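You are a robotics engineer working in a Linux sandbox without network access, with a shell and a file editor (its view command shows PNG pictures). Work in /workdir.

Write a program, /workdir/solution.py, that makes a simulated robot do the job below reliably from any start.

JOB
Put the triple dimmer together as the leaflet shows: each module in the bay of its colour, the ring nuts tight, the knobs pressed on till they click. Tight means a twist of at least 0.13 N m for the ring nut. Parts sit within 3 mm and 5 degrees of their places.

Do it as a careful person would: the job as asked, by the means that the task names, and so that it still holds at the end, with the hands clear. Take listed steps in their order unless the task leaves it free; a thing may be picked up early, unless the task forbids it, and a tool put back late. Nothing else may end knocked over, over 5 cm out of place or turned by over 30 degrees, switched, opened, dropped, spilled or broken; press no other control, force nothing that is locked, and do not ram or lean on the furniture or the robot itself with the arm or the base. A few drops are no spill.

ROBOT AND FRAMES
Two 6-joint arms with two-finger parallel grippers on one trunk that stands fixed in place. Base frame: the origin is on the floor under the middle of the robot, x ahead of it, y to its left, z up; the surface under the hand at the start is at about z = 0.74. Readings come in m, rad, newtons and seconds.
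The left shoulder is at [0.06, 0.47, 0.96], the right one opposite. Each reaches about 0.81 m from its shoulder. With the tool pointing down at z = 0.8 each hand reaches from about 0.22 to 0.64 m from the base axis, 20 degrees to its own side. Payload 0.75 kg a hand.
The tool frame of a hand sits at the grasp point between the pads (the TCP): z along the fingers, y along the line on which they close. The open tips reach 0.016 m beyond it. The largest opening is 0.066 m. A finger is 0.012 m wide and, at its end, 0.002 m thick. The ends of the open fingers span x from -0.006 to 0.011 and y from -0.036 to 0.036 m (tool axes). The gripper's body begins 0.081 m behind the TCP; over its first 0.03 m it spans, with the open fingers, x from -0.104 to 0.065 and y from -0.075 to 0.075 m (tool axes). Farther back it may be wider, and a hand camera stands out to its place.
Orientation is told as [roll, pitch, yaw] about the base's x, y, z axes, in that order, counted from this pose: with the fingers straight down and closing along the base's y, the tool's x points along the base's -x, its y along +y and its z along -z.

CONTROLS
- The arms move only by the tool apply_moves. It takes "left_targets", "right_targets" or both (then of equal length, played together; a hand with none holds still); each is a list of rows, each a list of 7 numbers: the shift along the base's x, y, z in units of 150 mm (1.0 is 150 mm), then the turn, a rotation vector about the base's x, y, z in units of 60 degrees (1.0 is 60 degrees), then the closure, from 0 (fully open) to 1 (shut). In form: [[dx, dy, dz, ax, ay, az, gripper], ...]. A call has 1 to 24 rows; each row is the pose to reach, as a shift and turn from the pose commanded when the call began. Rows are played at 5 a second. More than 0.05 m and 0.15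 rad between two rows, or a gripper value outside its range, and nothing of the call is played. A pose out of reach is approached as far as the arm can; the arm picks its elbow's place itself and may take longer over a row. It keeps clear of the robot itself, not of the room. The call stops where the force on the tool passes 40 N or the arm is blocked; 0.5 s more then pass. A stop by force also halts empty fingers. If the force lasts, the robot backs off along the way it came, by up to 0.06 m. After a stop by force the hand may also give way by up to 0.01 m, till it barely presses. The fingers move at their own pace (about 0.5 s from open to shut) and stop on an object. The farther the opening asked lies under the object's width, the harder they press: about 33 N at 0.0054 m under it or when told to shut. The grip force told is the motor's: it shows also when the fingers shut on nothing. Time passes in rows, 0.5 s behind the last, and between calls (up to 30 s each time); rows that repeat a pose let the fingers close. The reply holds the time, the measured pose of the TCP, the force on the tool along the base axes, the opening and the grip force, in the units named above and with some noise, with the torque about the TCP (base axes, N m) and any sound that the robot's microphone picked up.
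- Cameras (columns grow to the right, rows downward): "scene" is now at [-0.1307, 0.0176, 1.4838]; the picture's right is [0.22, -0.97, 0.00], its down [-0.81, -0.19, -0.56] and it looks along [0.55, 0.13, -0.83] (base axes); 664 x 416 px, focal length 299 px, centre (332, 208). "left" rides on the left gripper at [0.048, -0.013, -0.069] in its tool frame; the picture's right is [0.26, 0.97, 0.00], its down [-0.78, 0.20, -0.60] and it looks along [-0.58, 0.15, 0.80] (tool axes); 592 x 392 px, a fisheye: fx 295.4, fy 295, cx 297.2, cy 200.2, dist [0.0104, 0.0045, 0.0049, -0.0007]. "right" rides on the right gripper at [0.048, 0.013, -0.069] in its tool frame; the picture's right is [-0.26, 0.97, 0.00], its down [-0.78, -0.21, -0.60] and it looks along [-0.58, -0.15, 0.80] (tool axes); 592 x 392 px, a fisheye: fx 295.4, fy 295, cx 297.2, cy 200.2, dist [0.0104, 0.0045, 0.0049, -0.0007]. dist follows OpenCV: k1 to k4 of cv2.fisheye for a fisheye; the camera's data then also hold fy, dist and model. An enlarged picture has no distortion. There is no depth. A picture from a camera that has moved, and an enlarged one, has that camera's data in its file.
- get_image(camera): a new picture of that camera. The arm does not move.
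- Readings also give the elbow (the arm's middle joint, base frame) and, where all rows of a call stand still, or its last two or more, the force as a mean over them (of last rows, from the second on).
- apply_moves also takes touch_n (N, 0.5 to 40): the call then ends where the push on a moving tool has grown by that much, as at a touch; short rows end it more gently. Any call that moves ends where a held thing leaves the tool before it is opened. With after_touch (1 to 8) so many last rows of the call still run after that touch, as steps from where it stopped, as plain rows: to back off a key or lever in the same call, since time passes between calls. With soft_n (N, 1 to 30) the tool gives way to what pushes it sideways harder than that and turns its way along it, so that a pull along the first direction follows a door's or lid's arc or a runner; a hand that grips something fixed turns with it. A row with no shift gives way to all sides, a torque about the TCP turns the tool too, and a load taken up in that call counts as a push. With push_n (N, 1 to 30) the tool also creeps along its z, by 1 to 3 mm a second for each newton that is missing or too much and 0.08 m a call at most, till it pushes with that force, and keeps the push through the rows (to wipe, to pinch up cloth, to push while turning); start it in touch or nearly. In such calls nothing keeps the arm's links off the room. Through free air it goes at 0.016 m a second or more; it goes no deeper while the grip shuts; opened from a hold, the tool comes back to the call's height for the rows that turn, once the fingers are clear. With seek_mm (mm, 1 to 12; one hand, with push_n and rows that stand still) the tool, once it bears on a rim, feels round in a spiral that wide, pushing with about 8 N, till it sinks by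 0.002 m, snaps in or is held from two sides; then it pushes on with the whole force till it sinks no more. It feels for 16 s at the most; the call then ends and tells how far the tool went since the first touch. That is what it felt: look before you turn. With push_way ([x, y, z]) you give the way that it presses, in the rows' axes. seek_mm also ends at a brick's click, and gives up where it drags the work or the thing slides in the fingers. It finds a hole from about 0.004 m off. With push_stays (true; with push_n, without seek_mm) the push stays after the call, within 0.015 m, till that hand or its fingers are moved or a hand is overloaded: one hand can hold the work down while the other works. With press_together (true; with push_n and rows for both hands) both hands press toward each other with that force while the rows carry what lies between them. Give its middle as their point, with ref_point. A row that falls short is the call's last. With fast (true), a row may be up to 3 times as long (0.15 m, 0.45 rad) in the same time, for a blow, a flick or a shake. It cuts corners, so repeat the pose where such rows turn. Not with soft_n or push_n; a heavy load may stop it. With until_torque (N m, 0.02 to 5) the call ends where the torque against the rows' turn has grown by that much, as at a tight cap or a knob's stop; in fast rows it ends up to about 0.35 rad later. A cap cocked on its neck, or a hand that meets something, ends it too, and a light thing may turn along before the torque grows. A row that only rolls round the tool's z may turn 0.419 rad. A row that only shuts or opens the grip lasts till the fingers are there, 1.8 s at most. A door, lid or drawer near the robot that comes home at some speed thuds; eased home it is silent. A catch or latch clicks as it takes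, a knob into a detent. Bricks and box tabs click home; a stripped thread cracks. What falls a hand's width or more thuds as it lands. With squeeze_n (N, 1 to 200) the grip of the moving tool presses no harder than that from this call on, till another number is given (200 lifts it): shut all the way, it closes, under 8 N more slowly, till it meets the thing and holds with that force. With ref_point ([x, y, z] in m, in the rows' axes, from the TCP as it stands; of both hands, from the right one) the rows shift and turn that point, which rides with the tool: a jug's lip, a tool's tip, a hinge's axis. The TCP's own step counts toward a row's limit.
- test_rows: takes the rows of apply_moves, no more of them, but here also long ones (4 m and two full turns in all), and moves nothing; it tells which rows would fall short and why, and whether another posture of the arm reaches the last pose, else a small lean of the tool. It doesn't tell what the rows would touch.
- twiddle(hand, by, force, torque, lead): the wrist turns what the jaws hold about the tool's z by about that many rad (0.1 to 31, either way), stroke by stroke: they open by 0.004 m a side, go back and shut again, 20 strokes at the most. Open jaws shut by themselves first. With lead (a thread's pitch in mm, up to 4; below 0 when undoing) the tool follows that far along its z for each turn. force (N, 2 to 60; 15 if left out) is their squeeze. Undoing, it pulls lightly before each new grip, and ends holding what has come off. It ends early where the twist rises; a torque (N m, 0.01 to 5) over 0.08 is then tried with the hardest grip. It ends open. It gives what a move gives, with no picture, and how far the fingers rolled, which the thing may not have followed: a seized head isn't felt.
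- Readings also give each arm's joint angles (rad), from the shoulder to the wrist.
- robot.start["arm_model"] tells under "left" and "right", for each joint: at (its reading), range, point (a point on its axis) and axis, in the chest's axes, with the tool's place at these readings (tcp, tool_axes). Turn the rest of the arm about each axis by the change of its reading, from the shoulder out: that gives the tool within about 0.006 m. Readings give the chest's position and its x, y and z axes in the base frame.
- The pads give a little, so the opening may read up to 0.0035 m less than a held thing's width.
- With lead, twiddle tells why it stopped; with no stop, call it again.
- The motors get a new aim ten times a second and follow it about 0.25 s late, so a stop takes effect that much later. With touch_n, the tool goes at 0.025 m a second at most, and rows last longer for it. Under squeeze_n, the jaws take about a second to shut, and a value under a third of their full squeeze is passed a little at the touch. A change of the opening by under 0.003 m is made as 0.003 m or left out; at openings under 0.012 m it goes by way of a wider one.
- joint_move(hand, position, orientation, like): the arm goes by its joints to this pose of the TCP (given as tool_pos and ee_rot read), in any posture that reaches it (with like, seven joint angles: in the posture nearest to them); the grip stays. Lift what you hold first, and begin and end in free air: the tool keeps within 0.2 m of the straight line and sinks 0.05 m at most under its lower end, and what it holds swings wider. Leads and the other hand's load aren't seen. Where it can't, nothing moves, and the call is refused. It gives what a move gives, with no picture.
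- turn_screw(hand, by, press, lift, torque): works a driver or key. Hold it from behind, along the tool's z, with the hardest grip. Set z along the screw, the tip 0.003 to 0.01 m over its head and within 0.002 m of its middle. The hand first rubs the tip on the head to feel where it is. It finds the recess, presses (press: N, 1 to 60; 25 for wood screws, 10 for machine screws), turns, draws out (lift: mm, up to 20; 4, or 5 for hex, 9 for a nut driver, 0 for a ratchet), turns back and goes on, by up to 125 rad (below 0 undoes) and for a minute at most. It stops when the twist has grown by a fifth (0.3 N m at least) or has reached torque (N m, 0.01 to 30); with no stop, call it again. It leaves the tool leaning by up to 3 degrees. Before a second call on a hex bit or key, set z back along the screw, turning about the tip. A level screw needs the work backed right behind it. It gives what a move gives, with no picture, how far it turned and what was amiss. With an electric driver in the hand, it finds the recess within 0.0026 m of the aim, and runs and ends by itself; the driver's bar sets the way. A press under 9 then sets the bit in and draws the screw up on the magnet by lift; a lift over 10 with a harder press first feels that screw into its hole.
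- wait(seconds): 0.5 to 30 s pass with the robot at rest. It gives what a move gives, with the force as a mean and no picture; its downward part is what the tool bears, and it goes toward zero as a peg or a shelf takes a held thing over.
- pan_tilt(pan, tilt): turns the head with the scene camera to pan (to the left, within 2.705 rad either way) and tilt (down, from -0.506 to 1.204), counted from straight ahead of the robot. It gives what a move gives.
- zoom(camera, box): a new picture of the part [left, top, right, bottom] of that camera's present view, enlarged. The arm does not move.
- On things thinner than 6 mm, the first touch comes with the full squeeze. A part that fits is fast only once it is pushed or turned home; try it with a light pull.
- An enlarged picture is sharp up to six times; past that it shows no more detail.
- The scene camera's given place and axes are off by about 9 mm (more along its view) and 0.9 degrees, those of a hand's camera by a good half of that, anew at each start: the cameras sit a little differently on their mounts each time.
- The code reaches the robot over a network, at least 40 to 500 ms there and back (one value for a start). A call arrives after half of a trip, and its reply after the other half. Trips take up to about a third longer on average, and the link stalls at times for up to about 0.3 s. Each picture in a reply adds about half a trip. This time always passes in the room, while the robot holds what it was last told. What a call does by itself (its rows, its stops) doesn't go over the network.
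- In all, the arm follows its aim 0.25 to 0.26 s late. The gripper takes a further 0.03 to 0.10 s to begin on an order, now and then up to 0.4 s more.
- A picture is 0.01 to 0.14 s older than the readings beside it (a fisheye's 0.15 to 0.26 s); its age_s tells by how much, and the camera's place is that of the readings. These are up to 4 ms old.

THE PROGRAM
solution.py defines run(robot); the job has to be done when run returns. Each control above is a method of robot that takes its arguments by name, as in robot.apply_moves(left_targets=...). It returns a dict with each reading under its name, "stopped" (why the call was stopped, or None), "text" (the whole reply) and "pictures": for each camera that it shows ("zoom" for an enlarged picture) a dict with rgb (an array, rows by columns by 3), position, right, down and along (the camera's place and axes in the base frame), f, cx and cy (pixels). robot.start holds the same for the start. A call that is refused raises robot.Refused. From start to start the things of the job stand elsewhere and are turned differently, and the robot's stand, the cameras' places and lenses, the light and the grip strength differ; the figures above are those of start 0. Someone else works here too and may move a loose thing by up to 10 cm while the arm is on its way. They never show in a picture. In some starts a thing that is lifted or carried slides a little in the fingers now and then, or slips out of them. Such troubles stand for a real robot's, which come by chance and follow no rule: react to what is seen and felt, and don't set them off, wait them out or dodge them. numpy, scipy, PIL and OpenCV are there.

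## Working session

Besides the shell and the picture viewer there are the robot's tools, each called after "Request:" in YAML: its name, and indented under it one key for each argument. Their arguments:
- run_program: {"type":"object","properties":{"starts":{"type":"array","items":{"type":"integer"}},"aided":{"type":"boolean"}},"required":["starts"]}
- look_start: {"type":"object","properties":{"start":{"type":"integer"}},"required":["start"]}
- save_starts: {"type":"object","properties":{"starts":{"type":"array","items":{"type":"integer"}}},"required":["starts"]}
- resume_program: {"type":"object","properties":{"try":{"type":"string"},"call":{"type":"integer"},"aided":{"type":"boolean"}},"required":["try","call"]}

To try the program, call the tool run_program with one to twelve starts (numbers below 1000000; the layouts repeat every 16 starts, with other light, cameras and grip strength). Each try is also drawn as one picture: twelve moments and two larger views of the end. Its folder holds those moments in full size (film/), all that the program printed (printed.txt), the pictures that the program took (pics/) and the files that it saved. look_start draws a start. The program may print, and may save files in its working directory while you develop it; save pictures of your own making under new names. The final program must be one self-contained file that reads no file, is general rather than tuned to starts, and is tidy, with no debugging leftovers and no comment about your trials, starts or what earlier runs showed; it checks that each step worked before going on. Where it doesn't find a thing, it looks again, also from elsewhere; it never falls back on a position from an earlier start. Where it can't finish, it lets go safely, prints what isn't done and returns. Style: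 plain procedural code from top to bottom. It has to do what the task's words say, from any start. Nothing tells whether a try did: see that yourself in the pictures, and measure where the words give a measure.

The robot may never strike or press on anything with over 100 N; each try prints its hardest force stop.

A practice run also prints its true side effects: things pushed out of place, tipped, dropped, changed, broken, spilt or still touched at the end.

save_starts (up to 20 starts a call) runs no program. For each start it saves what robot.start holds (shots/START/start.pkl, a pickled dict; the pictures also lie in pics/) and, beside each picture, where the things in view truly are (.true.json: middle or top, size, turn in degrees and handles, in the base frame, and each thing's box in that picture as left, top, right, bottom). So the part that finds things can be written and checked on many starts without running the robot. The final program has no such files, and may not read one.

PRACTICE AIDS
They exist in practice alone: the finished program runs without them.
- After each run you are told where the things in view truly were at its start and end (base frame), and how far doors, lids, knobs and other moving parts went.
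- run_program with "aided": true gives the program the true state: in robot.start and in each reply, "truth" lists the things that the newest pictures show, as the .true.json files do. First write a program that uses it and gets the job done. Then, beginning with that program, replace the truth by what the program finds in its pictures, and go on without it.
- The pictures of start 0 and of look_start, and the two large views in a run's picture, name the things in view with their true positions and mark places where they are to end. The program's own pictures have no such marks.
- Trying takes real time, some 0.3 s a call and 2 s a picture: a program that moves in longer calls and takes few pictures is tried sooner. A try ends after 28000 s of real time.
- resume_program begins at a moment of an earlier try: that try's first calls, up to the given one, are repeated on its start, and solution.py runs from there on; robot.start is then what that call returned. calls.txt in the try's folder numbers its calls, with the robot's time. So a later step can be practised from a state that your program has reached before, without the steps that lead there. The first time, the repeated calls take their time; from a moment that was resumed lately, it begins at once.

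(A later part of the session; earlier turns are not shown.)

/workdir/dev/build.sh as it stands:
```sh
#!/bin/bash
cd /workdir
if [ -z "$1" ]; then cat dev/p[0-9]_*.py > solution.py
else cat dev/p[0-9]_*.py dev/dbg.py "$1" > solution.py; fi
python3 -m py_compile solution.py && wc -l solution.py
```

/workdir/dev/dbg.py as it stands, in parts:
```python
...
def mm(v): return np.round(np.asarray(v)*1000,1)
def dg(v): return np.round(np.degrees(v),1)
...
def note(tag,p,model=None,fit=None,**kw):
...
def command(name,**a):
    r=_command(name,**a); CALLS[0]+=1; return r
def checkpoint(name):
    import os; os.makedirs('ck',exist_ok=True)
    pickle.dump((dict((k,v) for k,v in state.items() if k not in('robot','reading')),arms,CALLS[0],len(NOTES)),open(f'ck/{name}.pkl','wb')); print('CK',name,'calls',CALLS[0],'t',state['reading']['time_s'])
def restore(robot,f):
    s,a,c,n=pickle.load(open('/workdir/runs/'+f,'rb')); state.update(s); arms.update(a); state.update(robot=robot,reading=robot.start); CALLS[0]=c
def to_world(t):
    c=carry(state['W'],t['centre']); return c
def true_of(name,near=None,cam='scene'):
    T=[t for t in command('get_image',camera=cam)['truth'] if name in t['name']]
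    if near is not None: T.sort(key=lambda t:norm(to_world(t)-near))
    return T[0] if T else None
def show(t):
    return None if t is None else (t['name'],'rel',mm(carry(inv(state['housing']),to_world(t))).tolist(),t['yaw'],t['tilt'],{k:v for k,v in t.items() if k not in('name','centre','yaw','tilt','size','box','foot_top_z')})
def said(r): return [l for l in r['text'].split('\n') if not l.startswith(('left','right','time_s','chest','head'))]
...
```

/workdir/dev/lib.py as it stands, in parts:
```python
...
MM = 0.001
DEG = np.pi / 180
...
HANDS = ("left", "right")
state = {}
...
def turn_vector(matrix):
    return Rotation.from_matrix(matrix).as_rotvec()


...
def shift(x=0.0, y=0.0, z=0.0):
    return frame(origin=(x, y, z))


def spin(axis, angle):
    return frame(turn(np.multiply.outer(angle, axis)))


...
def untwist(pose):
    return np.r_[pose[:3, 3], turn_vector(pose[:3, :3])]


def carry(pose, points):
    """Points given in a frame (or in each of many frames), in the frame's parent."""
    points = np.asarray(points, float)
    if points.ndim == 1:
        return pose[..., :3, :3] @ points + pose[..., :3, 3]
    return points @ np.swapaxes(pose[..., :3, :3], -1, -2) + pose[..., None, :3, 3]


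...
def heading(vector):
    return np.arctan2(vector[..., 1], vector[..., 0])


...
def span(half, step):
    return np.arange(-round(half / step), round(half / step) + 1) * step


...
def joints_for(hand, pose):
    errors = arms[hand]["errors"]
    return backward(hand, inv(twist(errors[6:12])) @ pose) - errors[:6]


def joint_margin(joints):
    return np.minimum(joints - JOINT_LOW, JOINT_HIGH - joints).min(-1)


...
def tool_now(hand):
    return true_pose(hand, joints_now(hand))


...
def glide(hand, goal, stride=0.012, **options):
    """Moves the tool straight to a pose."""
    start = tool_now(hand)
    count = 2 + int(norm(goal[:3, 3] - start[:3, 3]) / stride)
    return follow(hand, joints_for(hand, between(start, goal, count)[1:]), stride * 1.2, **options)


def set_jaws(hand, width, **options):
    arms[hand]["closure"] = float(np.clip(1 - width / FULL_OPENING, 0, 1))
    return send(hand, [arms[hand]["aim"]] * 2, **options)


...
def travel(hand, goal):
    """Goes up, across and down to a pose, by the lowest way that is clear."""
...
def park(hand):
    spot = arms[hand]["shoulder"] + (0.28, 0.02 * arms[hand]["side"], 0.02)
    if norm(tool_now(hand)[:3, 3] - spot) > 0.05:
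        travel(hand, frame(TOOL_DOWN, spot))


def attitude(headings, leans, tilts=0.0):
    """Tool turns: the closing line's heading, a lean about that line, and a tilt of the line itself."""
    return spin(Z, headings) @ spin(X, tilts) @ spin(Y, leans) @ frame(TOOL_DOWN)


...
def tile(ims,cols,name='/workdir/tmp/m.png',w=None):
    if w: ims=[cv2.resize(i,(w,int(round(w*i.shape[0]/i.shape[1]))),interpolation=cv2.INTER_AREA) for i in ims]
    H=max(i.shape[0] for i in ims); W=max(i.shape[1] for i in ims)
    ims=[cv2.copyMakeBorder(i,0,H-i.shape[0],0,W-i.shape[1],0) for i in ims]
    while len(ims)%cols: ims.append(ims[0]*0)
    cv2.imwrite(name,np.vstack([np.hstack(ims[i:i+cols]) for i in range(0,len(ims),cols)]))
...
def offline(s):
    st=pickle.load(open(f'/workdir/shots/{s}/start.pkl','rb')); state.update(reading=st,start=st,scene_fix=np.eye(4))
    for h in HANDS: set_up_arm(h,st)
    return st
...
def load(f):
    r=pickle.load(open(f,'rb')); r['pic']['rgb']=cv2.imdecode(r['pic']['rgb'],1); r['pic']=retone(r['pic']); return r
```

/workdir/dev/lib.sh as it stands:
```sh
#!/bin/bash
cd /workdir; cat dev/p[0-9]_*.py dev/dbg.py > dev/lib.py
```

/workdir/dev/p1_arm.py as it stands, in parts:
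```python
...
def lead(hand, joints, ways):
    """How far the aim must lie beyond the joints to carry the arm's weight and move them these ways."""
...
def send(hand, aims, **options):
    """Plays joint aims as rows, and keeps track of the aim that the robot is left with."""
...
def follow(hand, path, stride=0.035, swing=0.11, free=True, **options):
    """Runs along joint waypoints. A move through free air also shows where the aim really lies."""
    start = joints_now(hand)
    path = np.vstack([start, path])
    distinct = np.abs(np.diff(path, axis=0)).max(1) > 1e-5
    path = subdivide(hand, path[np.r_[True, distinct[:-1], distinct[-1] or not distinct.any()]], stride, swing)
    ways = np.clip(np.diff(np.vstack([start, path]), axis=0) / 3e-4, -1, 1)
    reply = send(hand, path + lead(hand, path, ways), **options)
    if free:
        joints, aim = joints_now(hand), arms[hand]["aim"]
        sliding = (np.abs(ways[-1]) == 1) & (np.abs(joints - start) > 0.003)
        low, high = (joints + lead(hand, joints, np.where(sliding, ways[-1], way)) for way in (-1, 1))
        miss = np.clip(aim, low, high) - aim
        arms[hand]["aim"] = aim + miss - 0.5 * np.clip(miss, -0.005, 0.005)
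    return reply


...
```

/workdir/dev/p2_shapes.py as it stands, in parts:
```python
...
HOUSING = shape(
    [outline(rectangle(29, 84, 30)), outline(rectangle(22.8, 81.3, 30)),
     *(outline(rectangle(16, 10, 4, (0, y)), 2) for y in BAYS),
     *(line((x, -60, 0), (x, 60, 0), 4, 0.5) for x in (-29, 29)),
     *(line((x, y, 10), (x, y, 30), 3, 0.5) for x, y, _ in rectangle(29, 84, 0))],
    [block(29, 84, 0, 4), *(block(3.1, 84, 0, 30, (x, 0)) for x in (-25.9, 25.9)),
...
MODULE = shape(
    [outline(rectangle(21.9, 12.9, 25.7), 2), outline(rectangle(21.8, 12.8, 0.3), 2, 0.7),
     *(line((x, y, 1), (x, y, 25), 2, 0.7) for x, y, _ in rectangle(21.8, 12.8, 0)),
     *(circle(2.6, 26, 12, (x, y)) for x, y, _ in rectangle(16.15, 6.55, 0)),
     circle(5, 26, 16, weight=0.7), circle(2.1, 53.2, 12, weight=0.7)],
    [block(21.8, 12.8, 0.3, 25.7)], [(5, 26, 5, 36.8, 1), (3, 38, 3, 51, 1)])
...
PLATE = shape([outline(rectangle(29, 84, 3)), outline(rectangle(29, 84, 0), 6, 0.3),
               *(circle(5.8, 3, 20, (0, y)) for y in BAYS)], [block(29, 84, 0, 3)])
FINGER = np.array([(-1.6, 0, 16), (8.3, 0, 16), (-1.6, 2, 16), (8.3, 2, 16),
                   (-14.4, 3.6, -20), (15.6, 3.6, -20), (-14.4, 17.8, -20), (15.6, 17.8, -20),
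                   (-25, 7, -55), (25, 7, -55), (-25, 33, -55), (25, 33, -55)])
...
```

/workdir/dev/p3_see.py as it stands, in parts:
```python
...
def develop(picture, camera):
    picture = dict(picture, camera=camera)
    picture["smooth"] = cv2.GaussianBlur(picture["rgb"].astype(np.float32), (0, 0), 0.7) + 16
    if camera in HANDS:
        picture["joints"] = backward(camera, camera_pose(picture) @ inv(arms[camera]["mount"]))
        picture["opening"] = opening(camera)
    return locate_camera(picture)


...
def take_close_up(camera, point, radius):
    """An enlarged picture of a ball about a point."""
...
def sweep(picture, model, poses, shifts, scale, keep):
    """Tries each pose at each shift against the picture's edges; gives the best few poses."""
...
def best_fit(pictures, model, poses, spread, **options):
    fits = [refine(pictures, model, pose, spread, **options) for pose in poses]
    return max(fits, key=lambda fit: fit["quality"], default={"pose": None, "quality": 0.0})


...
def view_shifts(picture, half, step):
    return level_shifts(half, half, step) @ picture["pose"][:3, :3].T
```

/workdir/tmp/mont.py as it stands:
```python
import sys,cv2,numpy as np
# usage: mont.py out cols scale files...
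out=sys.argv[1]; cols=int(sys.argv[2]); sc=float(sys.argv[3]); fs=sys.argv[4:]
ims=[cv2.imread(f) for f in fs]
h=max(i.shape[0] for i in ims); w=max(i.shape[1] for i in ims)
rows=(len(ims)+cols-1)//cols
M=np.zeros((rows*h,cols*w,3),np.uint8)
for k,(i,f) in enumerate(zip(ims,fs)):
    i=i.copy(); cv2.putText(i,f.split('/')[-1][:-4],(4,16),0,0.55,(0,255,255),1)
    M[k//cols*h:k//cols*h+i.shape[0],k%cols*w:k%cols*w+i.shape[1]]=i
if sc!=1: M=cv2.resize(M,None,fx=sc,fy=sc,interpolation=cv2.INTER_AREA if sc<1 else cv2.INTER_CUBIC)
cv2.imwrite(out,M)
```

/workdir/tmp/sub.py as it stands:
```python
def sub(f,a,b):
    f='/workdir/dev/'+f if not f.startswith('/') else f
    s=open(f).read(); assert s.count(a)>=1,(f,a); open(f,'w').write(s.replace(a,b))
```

```bash
cd /workdir; sed -n '1,3p;72,75p' runs/014_start23/calls.txt | cut -c1-120
cat > dev/x_common.py <<'EOF'
def tool_for(rot,point,pinch=(3.3,0,11)):
    T=rot.copy(); T[:3,3]=point-T[:3,:3]@(np.array(pinch)*MM); return T
def lower(hand,goal,heights,quiet=False,**o):
    for hgt in heights:
        g=shift(z=hgt*MM)@goal; r=glide(hand,g,stride=.006,**o); T=tool_now(hand)
        if not quiet or hgt==heights[-1]: print('   at',hgt,'err',mm(T[:3,3]-g[:3,3]),mm(turn_vector(T[:3,:3]@g[:3,:3].T)),'F',r[hand+'_contact_force'],r['stopped'] or '',said(r) or '')
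def thing(name,near=None):
    T=[t for t in state['truth'] if name in t['name']]
    if near is not None: T.sort(key=lambda t:norm(to_world(t)[:2]-near[:2]))
    return T[0]
def look(h,tag,model,pose,centre,radius,spread,search=.006,yaws=(0,)):
    p=take_close_up(h,carry(pose,np.array(centre)*MM),radius)
    c=sweep(p,model,[pose@spin(Z,a) for a in yaws],view_shifts(p,search,search/15),3,3)
    f=best_fit([p],model,c,spread,prior=pose,reaches=(8,6,4,3,2,2)); note(tag,p,model,f)
    d=untwist(inv(pose)@f['pose']); print('  look',tag,'q %.2f'%f['quality'],mm(d[:3]),dg(d[3:])); return f['pose'],p
def grip(h,squeeze):
    r=set_jaws(h,0,squeeze_n=squeeze); r=command('wait',seconds=.6); print('  grip',r[h+'_grip_width'],r[h+'_gripper_force'],said(r))
EOF
cat > dev/e6.py <<'EOF'
exec(open('/workdir/dev/x_common.py').read())
def run(robot):
    restore(robot,'014_start23/ck/cal.pkl'); H=state['housing']
    for name,h,bay,lean in(('red','left',0,-25),('blue','left',50,0),('green','right',-50,-10)):
        if h=='right': park('left')
        t=thing(name); c=to_world(t); pose=shift(c[0],c[1],.752)@spin(Z,(t['yaw']+90)*DEG+heading(H[:3,0]))
        goals=[H@shift(0,bay*MM,.004)@spin(Z,a) for a in(0,np.pi)]
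        best=None
        for az in span(np.pi,10*DEG):
            for ln in (lean,lean-10,lean-20,lean-30):
                g=tool_for(attitude(az,ln*DEG),carry(pose,(0,0,.0335+.002*abs(np.sin(ln*DEG))*2))); G=inv(pose)@g
                for goal in goals:
                    m=min(joint_margin(joints_for(h,g)),joint_margin(joints_for(h,goal@G)))-abs(ln-lean)*.02
                    if best is None or m>best[0]: best=(m,G,goal,ln)
        m,G,goal,ln=best; print(name,'margin',m,ln)
        set_jaws(h,.03); travel(h,shift(z=.045)@pose@G)
        pose,_=look(h,'before',MODULE,pose,(0,0,25),.04,[.004,.004,.002,.01,.01,.1])
        pose=shift(pose[0,3],pose[1,3],.752)@spin(Z,heading(pose[:3,0]))
        lower(h,pose@G,(20,6,0),True); grip(h,15); inhand=inv(tool_now(h))@pose
        lower(h,pose@G,(30,),True)
        now,p=look(h,'held',MODULE,tool_now(h)@inhand,(0,0,15),.035,[.003]*3+[.1]*3,.003); inhand=inv(p['tool'])@now
        travel(h,shift(z=.07)@pose@G); travel(h,shift(z=.06)@goal@inv(inhand))
        now,p=look(h,'held2',MODULE,tool_now(h)@inhand,(0,0,15),.035,[.003]*3+[.1]*3,.003); inhand=inv(p['tool'])@now
        H2,_=look(h,'housing',HOUSING,H,(0,bay/2,25),.08,[.002]*3+[.01]*3,.003)
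        g=H2@inv(H)@goal@inv(inhand)
        lower(h,g,(42,33,29)); lower(h,g,(22,12,3,-2),free=False)
        now,p=look(h,'in',MODULE,tool_now(h)@inhand,(0,0,15),.035,[.003]*3+[.1]*3,.003)
        r=set_jaws(h,.022); print(said(r)); glide(h,shift(z=.04)@tool_now(h))
        print(show(true_of(name,cam=h)))
    park('right'); checkpoint('modules')
EOF
dev/build.sh dev/e6.py
```

```text
1 4.0 s apply_moves
2 8.1 s apply_moves
3 8.5 s get_image
72 194.1 s apply_moves
73 198.3 s apply_moves
74 200.0 s apply_moves
75 203.8 s apply_moves
820 solution.py
```

Request:
resume_program:
  try: "014_start23"
  call: 73
  aided: true

```text
start 23: the program ran to its end; ended at 367 s after 95 calls; force stops 0; side effects: none; picture: runs/015_start23/film.png
truly, at the start (base frame, m): blue dimmer module middle [0.505, 0.029, 0.778], turned 65.0 degrees; red dimmer module middle [0.421, 0.091, 0.778], turned -102.0 degrees; green dimmer module middle [0.313, 0.129, 0.778], turned 48.0 degrees; insulating shield middle [0.395, -0.255, 0.762], turned -90.0 degrees; brass face plate middle [0.495, -0.255, 0.762], turned -90.0 degrees; ring nut middle [0.367, 0.253, 0.756], turned -164.0 degrees; ring nut middle [0.327, 0.216, 0.756], turned 160.0 degrees; ring nut middle [0.487, 0.075, 0.756], turned 109.0 degrees; brass knob middle [0.508, 0.196, 0.764], turned 75.0 degrees; brass knob middle [0.517, -0.05, 0.764], turned -58.0 degrees; brass knob middle [0.56, 0.09, 0.764], turned -82.0 degrees; dimmer housing middle [0.43, -0.03, 0.767], turned -90.0 degrees; dimmer board middle [0.44, -0.03, 0.75], turned -90.0 degrees; grey t-shirt middle [0.402, 0.498, 0.781], its own corners (two of the hem, then the upper outer ends) [[0.534, 0.497, 0.743], [0.387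, 0.474, 0.742], [0.499, 0.603, 0.741], [0.487, 0.432, 0.741]], the middle of its top edge [0.273, 0.523, 0.747], 13% lying open; leaflet middle [0.743, 0.073, 0.873], turned -79.0 degrees
truly, at the end (base frame, m): blue dimmer module middle [0.429, 0.021, 0.782], turned 90.0 degrees; red dimmer module middle [0.429, -0.03, 0.782], turned -90.0 degrees; green dimmer module middle [0.429, -0.08, 0.782], turned -90.0 degrees; insulating shield middle [0.395, -0.255, 0.762], turned -90.0 degrees; brass face plate middle [0.495, -0.255, 0.762], turned -90.0 degrees; ring nut middle [0.367, 0.253, 0.756], turned -164.0 degrees; ring nut middle [0.327, 0.216, 0.756], turned 160.0 degrees; ring nut middle [0.487, 0.075, 0.756], turned 109.0 degrees; brass knob middle [0.508, 0.196, 0.764], turned 75.0 degrees; brass knob middle [0.517, -0.05, 0.764], turned -58.0 degrees; brass knob middle [0.56, 0.09, 0.764], turned -82.0 degrees; grey t-shirt middle [0.402, 0.498, 0.781], its own corners (two of the hem, then the upper outer ends) [[0.534, 0.497, 0.743], [0.387, 0.474, 0.742], [0.499, 0.603, 0.741], [0.487, 0.432, 0.741]], the middle of its top edge [0.273, 0.523, 0.747], 13% lying open
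3] [2.9 3.5 1.5] F [-4.9, 7.3, 0.3]  
   at 29 err [ 0.1 -1.3  2.1] [-5.1 -1.2 -3.1] F [1.0, -1.1, 1.6]  
   at 22 err [1.1 0.4 0.9] [-2.9 -0.8  3.6] F [1.5, -1.4, 1.2]  
   at 12 err [0.6 0.3 1.1] [-0.2 -2.   6. ] F [0.3, -1.2, 1.9]  
   at 3 err [0.5 0.4 1.7] [-3.  -6.4  0.3] F [0.0, 0.2, 1.8]  
   at -2 err [ 0.5 -0.1  1.9] [-1.5 -4.5 -6.3] F [-4.9, 6.7, 2.8]  
  look in q 0.46 [-1.1 -0.1  0.1] [-0.3 -0.2  0.5]
[]
('red dimmer module', 'rel', [-1.0, 1.0, 30.0], -90.0, 0, {})
blue margin -0.20301554914109765 -20
  look before q 0.79 [-0.5 -0.1  0.1] [-0.1 -0.3 -0.6]
   at 0 err [0.4 0.1 0.8] [ 5.5 -3.4 -0.5] F [1.8, -1.3, 2.0]  
  grip 0.0084 21.9 []
   at 30 err [-1.7  1.2 -4. ] [ 9.3  9.3 -4.8] F [0.2, -1.0, -4.2]  
  look held q 0.82 [-0.6 -0.3  1.5] [-0.3 -0.  -1.3]
  look held2 q 0.82 [-0.1 -0.3  1. ] [-0.1  0.5 -0. ]
  look housing q 0.75 [-0.4  0.5 -0.1] [-0.3 -0.2 -0.2]
   at 42 err [-0.8 -0.8  2.4] [-3.5 -4.4  6.1] F [0.3, -0.9, 2.0]  
   at 33 err [-0.1 -0.4  0.6] [ 3.6 -3.9 -0.9] F [0.7, -1.7, 1.9]  
   at 29 err [-0.1 -0.  -0.6] [ 4.2  1.  -1. ] F [1.5, -1.8, 0.4]  
   at 22 err [ 0.5 -0.2  1.4] [-1.5  1.4 -2.5] F [0.4, -1.0, 1.9]  
   at 12 err [0.4 0.2 1.3] [-1.4  1.1 -6.7] F [0.3, -0.2, 1.0]  
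   at 3 err [ 0.9 -0.2  2.6] [-1.3  1.  -6.2] F [0.2, -1.1, 2.2]  
   at -2 err [ 0.7 -0.   2.5] [-3.6 -0.5 -6.4] F [0.5, 0.4, 3.1]  
  look in q 0.61 [ 0.  -0.3  0.1] [-0.5  0.4  0.7]
[]
('blue dimmer module', 'rel', [-0.0, 51.0, 30.0], 90.0, 0, {})
green margin -0.09945722249872341 -20
  look before q 0.65 [ 0.1  0.1 -0.8] [ 0.2  0.3 -0.3]
   at 0 err [ 0.  -1.3 -1.4] [-7.9  3.4  2.4] F [-3.1, -5.0, 1.3]  
  grip 0.0084 13.7 []
   at 30 err [0.4 1.9 1. ] [ 1.4 -0.7 -0.4] F [0.6, 2.2, -3.0]  
  look held q 0.65 [ 0.9 -2.6  1.3] [0.  0.4 0.7]
  look held2 q 0.68 [ 0.4 -1.5  0.6] [-0.7 -0.3  0.3]
  look housing q 0.67 [-0.4  1.   0.2] [-0.3 -0.1  0.1]
   at 42 err [-0.2  0.4 -1.3] [-2.7  2.   4.4] F [-1.0, -1.3, 1.4]  
   at 33 err [0.4 0.9 0.5] [ 5.2 -5.1 -4.2] F [0.5, -0.1, 1.3]  
   at 29 err [ 0.7 -0.1  0.9] [-0.1 -3.   0.7] F [0.8, 0.8, 1.7]  
   at 22 err [0.6 0.3 1.2] [-0.  -2.8  1.3] F [0.7, 0.4, 1.3]  
   at 12 err [0.6 0.4 1.1] [ 0.2 -2.5  2.2] F [0.7, 1.1, 2.8]  
   at 3 err [ 1.  -0.5  0.4] [ 0.  -1.4  0.8] F [0.5, -0.6, 2.1]  
   at -2 err [ 0.6 -0.7  2. ] [-1.7 -2.1  1.1] F [-2.4, -3.9, 5.3]  
  look in q 0.53 [-0.1  0.9  0.1] [0.7 0.2 0.9]
[]
('green dimmer module', 'rel', [-1.0, -50.0, 30.0], -90.0, 0, {})
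CK modules calls 168 t 366.5
```

```bash
cd /workdir/runs/015_start23; head -12 printed.txt; python3 /workdir/tmp/mont.py /workdir/tmp/m.png 5 0.52 n/00[0-4].jpg n/01[0-4].jpg
```

```text
red margin 0.2706364501035029 -25
  look before q 0.65 [ 0.2 -0.3 -0.3] [ 0.3  0.3 -0.2]
   at 0 err [-0.2 -0.1  0.1] [-1.1  0.6  1.2] F [0.0, 0.7, 3.4]  
  grip 0.0084 16.4 []
   at 30 err [-1.7  1.1 -2.9] [ 5.3  5.7 -0.4] F [0.0, 0.8, -4.3]  
  look held q 0.62 [-0.8 -0.9  1.4] [0.2 0.3 1.8]
  look held2 q 0.61 [-1.2  0.   0.5] [-0.2  0.   0. ]
  look housing q 0.68 [-0.2  0.2  0.1] [-0.  0.  0.]
   at 42 err [0.3 0.1 0.3] [-1.  -7.9  3.7] F [-2.9, 3.5, 1.0]  
   at 33 err [-1.   0.1  0.3] [2.9 3.5 1.5] F [-4.9, 7.3, 0.3]  
   at 29 err [ 0.1 -1.3  2.1] [-5.1 -1.2 -3.1] F [1.0, -1.1, 1.6]  
   at 22 err [1.1 0.4 0.9] [-2.9 -0.8  3.6] F [1.5, -1.4, 1.2]  
```

View /workdir/tmp/m.png

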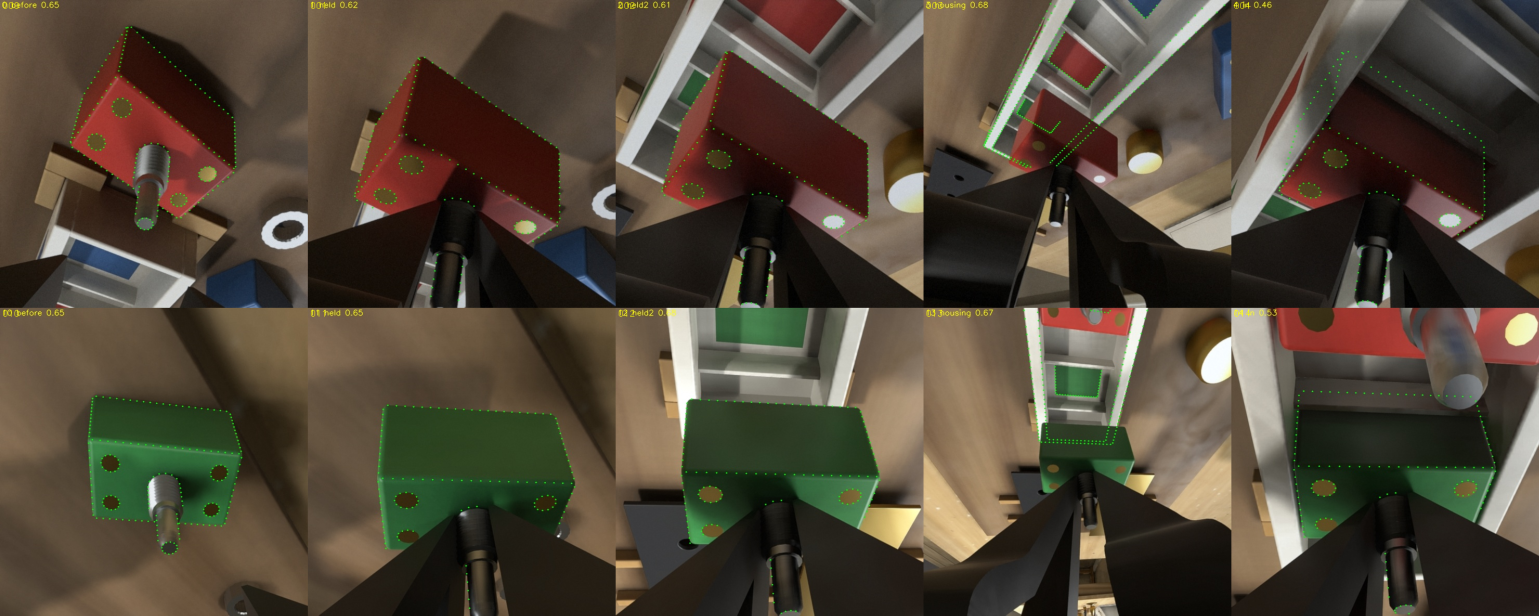

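```bash
cd /workdir; dev/lib.sh; cat > tmp/t6.py <<'EOF'
import sys; sys.path[:0]=['/workdir/dev']
from lib import *
offline(7); ims=[]
for base in(0,5,10):
    R=[load('runs/015_start23/n/%03d.pkl'%(base+i)) for i in(1,2,4)]
    K=lambda p:np.array([[p['f'],0,p['cx']-.5],[0,p['f'],p['cy']-.5],[0,0,1]])
    G=[cv2.warpPerspective(r['pic']['rgb'],K(R[0]['pic'])@inv(K(r['pic'])),(592,592)).max(2) for r in R]
    G=[np.clip(cv2.GaussianBlur(np.abs(cv2.Laplacian(cv2.GaussianBlur(np.log(g+10.),(0,0),1.5),-1)),(0,0),.8)*6000,0,255).astype(np.uint8) for g in G]
    ims.append(np.dstack(G[::-1])[50:550,50:550])
    print([mm((inv(r['pic']['tool'])@r['fit']['pose'])[:3,3]).tolist() for r in R],[r['t'] for r in R])
tile(ims,3)
EOF
python3 tmp/t6.py
```

```text
[[17.5, 0.8, 42.5], [17.5, 0.8, 42.3], [17.4, 0.8, 42.3]] [218.8, 229.4, 243.4]
[[14.0, 0.8, 43.4], [14.0, 0.8, 43.2], [14.0, 1.3, 43.1]] [268.6, 279.1, 292.9]
[[13.5, -0.3, 42.7], [13.5, -0.2, 42.5], [14.0, -0.2, 42.4]] [328.6, 343.6, 357.4]
```

View /workdir/tmp/m.png

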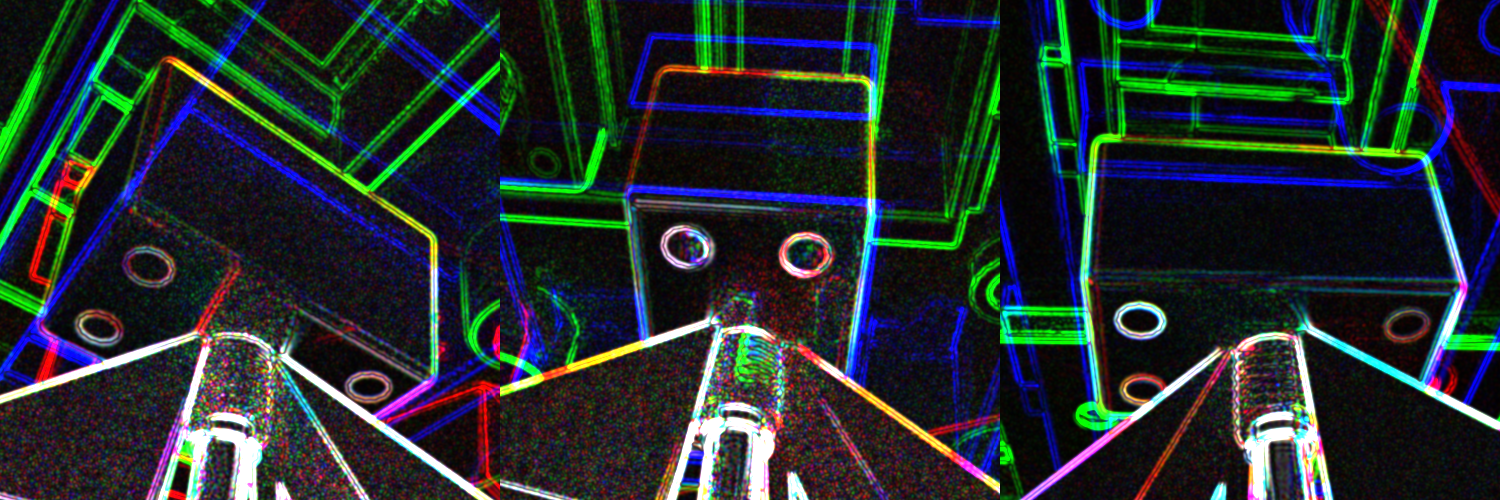

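```bash
cd /workdir
python3 - <<'EOF'
import sys; sys.path[:0]=['tmp']
from sub import sub
sub('p3_see.py','''    if camera in HANDS:
        command("wait", seconds=0.5)
''','')
sub('p1_arm.py','''    reply = send(hand, path + lead(hand, path, ways), **options)
''','''    aims = path + lead(hand, path, ways)
    settling = 3 if np.abs(path[-1] - np.vstack([start, path])[-2]).max() > 0.025 else 1
    reply = send(hand, [*aims, *[aims[-1]] * settling], **options)
''')
EOF
cat > dev/e7.py <<'EOF'
exec(open('/workdir/dev/x_common.py').read())
def run(robot):
    restore(robot,'015_start23/ck/modules.pkl'); H=state['housing']; h='right'
    for name,z,lean,az in(('shield',30,15,-90),('face plate',33,-40,90)):
        t=thing(name); c=to_world(t); pose=shift(c[0],c[1],.761)@spin(Z,heading(H[:3,0])); goal=H@shift(z=z*MM)
        g=tool_for(attitude(heading(H[:3,0])+az*DEG,lean*DEG),carry(pose,(0,0,.0015)),(3.3-np.sign(lean)*2,0,13)); G=inv(pose)@g
        print(name,joints_for(h,g),joints_for(h,goal@G),'tips',mm(carry(G,FINGER[:2]*MM)))
        set_jaws(h,.066); travel(h,shift(z=.05)@pose@G)
        pose,_=look(h,'before',PLATE,pose,(0,0,0),.09,[.004,.004,.002,.01,.01,.1],yaws=span(.03,.015))
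        pose=shift(pose[0,3],pose[1,3],.761)@spin(Z,heading(pose[:3,0]))
        lower(h,pose@G,(20,8,0),True); grip(h,20 if z==30 else 200); inhand=inv(tool_now(h))@pose
        lower(h,pose@G,(30,),True); print(command('wait',seconds=1)['right_mean force'])
        now,p=look(h,'held',PLATE,tool_now(h)@inhand,(0,0,0),.09,[.003]*3+[.1]*3,.003); inhand=inv(p['tool'])@now
        travel(h,shift(z=.07)@pose@G); travel(h,shift(z=.05)@goal@inv(inhand))
        now,p=look(h,'held2',PLATE,tool_now(h)@inhand,(0,0,0),.09,[.003]*3+[.1]*3,.003); inhand=inv(p['tool'])@now
        g=goal@inv(inhand)
        lower(h,g,(38,30,20,14)); lower(h,g,(6,2,-2),free=False)
        now,p=look(h,'in',PLATE,tool_now(h)@inhand,(0,0,0),.09,[.003]*3+[.1]*3,.003); print(mm(untwist(inv(goal)@now)))
        r=set_jaws(h,.066); print(said(r)); glide(h,shift(z=.05)@tool_now(h))
        look(h,'after',PLATE,goal,(0,0,0),.09,[.003]*3+[.1]*3,.003)
        print(show(true_of(name,cam=h)))
    park('right'); checkpoint('plates')
EOF
dev/build.sh dev/e7.py
```

```text
812 solution.py
```

Request:
resume_program:
  try: "015_start23"
  call: 168
  aided: true

```text
start 23: the program ran to its end; ended at 474 s after 55 calls; force stops 0; side effects: none; picture: runs/016_start23/film.png
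truly, at the start (base frame, m): blue dimmer module middle [0.505, 0.029, 0.778], turned 65.0 degrees; red dimmer module middle [0.421, 0.091, 0.778], turned -102.0 degrees; green dimmer module middle [0.313, 0.129, 0.778], turned 48.0 degrees; insulating shield middle [0.395, -0.255, 0.762], turned -90.0 degrees; brass face plate middle [0.495, -0.255, 0.762], turned -90.0 degrees; ring nut middle [0.367, 0.253, 0.756], turned -164.0 degrees; ring nut middle [0.327, 0.216, 0.756], turned 160.0 degrees; ring nut middle [0.487, 0.075, 0.756], turned 109.0 degrees; brass knob middle [0.508, 0.196, 0.764], turned 75.0 degrees; brass knob middle [0.517, -0.05, 0.764], turned -58.0 degrees; brass knob middle [0.56, 0.09, 0.764], turned -82.0 degrees; dimmer housing middle [0.43, -0.03, 0.767], turned -90.0 degrees; dimmer board middle [0.44, -0.03, 0.75], turned -90.0 degrees; grey t-shirt middle [0.402, 0.498, 0.781], its own corners (two of the hem, then the upper outer ends) [[0.534, 0.497, 0.743], [0.387, 0.474, 0.742], [0.499, 0.603, 0.741], [0.487, 0.432, 0.741]], the middle of its top edge [0.273, 0.523, 0.747], 13% lying open; leaflet middle [0.743, 0.073, 0.873], turned -79.0 degrees
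truly, at the end (base frame, m): blue dimmer module middle [0.43, 0.021, 0.782], turned 90.0 degrees; red dimmer module middle [0.43, -0.029, 0.782], turned -90.0 degrees; green dimmer module middle [0.43, -0.079, 0.782], turned -90.0 degrees; insulating shield middle [0.429, -0.029, 0.783], turned -90.0 degrees; brass face plate middle [0.43, -0.029, 0.786], turned -90.0 degrees; ring nut middle [0.367, 0.253, 0.756], turned -164.0 degrees; ring nut middle [0.327, 0.216, 0.756], turned 160.0 degrees; ring nut middle [0.487, 0.075, 0.756], turned 109.0 degrees; brass knob middle [0.508, 0.196, 0.764], turned 75.0 degrees; brass knob middle [0.517, -0.05, 0.764], turned -58.0 degrees; brass knob middle [0.56, 0.09, 0.764], turned -82.0 degrees; grey t-shirt middle [0.402, 0.498, 0.781], its own corners (two of the hem, then the upper outer ends) [[0.534, 0.497, 0.743], [0.387, 0.474, 0.742], [0.499, 0.603, 0.741], [0.487, 0.432, 0.741]], the middle of its top edge [0.273, 0.523, 0.747], 13% lying open
shield [0.4194 0.4613 2.0119 0.4801 0.6164 1.6367] [0.7816 0.8378 1.1744 0.2728 0.9668 2.2354] tips [[ 0.  -2.  -2.1]
 [ 0.   7.5  0.4]]
  look before q 0.82 [ 0.5 -0.   1.1] [-0.2 -0.1 -0. ]
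   at 0 err [-0.2 -0.3  0.3] [ 0.6 -2.   2.4] F [1.5, 0.8, 2.0]  
  grip 0.0573 20.1 []
   at 30 err [ 0.4  1.2 -0.4] [ 0.1  1.5 -3.7] F [0.5, 0.7, -3.9]  
[-0.13, 0.05, -3.76]
  look held q 0.85 [-0.9 -0.   0.9] [ 0.1 -0.4 -0.2]
  look held2 q 0.80 [0.  0.2 0.3] [-0.2 -0.1  0. ]
   at 38 err [ 1.2 -1.5  0.4] [-3.2 -3.7  1.3] F [0.9, 0.3, 1.1]  
   at 30 err [-0.3 -0.7 -0.7] [-2.8 -3.6  0.2] F [0.3, -0.3, 2.6]  
   at 20 err [-0.9 -0.4 -1.6] [ 3.5  7.1 -4.9] F [-0.9, 0.2, 1.3]  
   at 14 err [ 0.7 -0.   1. ] [-4.6 -3.3  1.2] F [-5.0, -4.5, 1.4]  
   at 6 err [1.7 2.1 8.2] [13.1 -8.   4.7] F [-1.7, -3.4, 9.7]  
   at 2 err [ 2.5  3.5 11.8] [ 20.1 -12.8   4.7] F [-1.4, -3.6, 16.7]  
   at -2 err [ 2.5  3.9 14.8] [ 23.2 -17.5   5.6] F [-6.8, -7.2, 17.3]  
  look in q 0.78 [ 0.1 -0.6  1.3] [-1.3  0.7  0.1]
[ 2.8  3.6 14.2  0.3 -4.8  7.2]
[]
  look after q 0.82 [-0.8  1.7  0.5] [ 0.1 -1.  -0.1]
('insulating shield', 'rel', [-0.0, 2.0, 31.0], -90.0, 0, {})
face plate [ 0.1668  0.7146  1.6804  1.0164  0.8929 -2.1025] [ 0.671   0.7484  1.4954  1.0139  0.6666 -1.625 ] tips [[ 0.   7.2  3.6]
 [ 0.  -0.4 -2.7]]
  look before q 0.80 [0.4 0.5 0.3] [-0.2  0.2  0. ]
   at 0 err [-0.6 -0.7  0.3] [-2.4 -3.8 -3.2] F [0.1, -0.6, 1.9]  
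  grip 0.0579 33.2 []
   at 30 err [ 0.1 -0.7 -3.5] [-9.5  5.   0.7] F [1.0, 0.1, -6.0]  
[0.83, 0.2, -5.95]
  look held q 0.81 [-0.5 -0.2  1. ] [-0.2 -0.3  0.1]
  look held2 q 0.80 [ 0.7 -0.3 -0.2] [ 0.   0.4 -0. ]
   at 38 err [ 0.3 -0.7 -0.1] [3.7 1.1 0.3] F [0.8, 0.3, -0.4]  
   at 30 err [1.5 0.  1. ] [ 5.8 -2.6 -5.3] F [-0.6, -1.8, -0.1]  
   at 20 err [-0.6 -1.2 -1.6] [-1.1  0.3  0.4] F [-0.9, -0.7, -0.9]  
   at 14 err [-0.3 -1.1 -0.6] [-4.   1.1 -1.7] F [-4.9, -3.6, -0.5]  
   at 6 err [-0.1  0.2  0.1] [-2.9  2.  -2.6] F [-2.7, -3.0, 0.7]  
   at 2 err [0.5 0.4 3. ] [ 0.2  3.5 -6.1] F [0.2, -1.1, 4.8]  
   at -2 err [0.7 1.2 6.6] [ 6.1  3.4 -7.8] F [-1.7, -3.1, 8.3]  
  look in q 0.71 [ 0.4 -0.2 -0.1] [-0.   0.  -0.1]
[ 1.   1.   4.6  5.5  4.  -8.9]
[]
  look after q 0.76 [ 0.   1.8 -0.2] [0.  0.1 0.1]
('brass face plate', 'rel', [-0.0, 1.0, 34.0], -90.0, 0, {})
CK plates calls 223 t 474.0
```

```bash
cd /workdir; ls; wc -l dev/*.py
```

```text
__pycache__
dev
pics
runs
shots
solution.py
start0
tmp
   66 dev/dbg.py
   12 dev/e1.py
   32 dev/e2.py
   34 dev/e3.py
   36 dev/e4.py
   17 dev/e5.py
   30 dev/e6.py
   22 dev/e7.py
   20 dev/kin.py
  790 dev/lib.py
   80 dev/p0_head.py
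  193 dev/p1_arm.py
   76 dev/p2_shapes.py
  201 dev/p3_see.py
   77 dev/p4_room.py
   97 dev/p5_setup.py
   47 dev/rb.py
   73 dev/vis0.py
   17 dev/x_common.py
 1920 total
```

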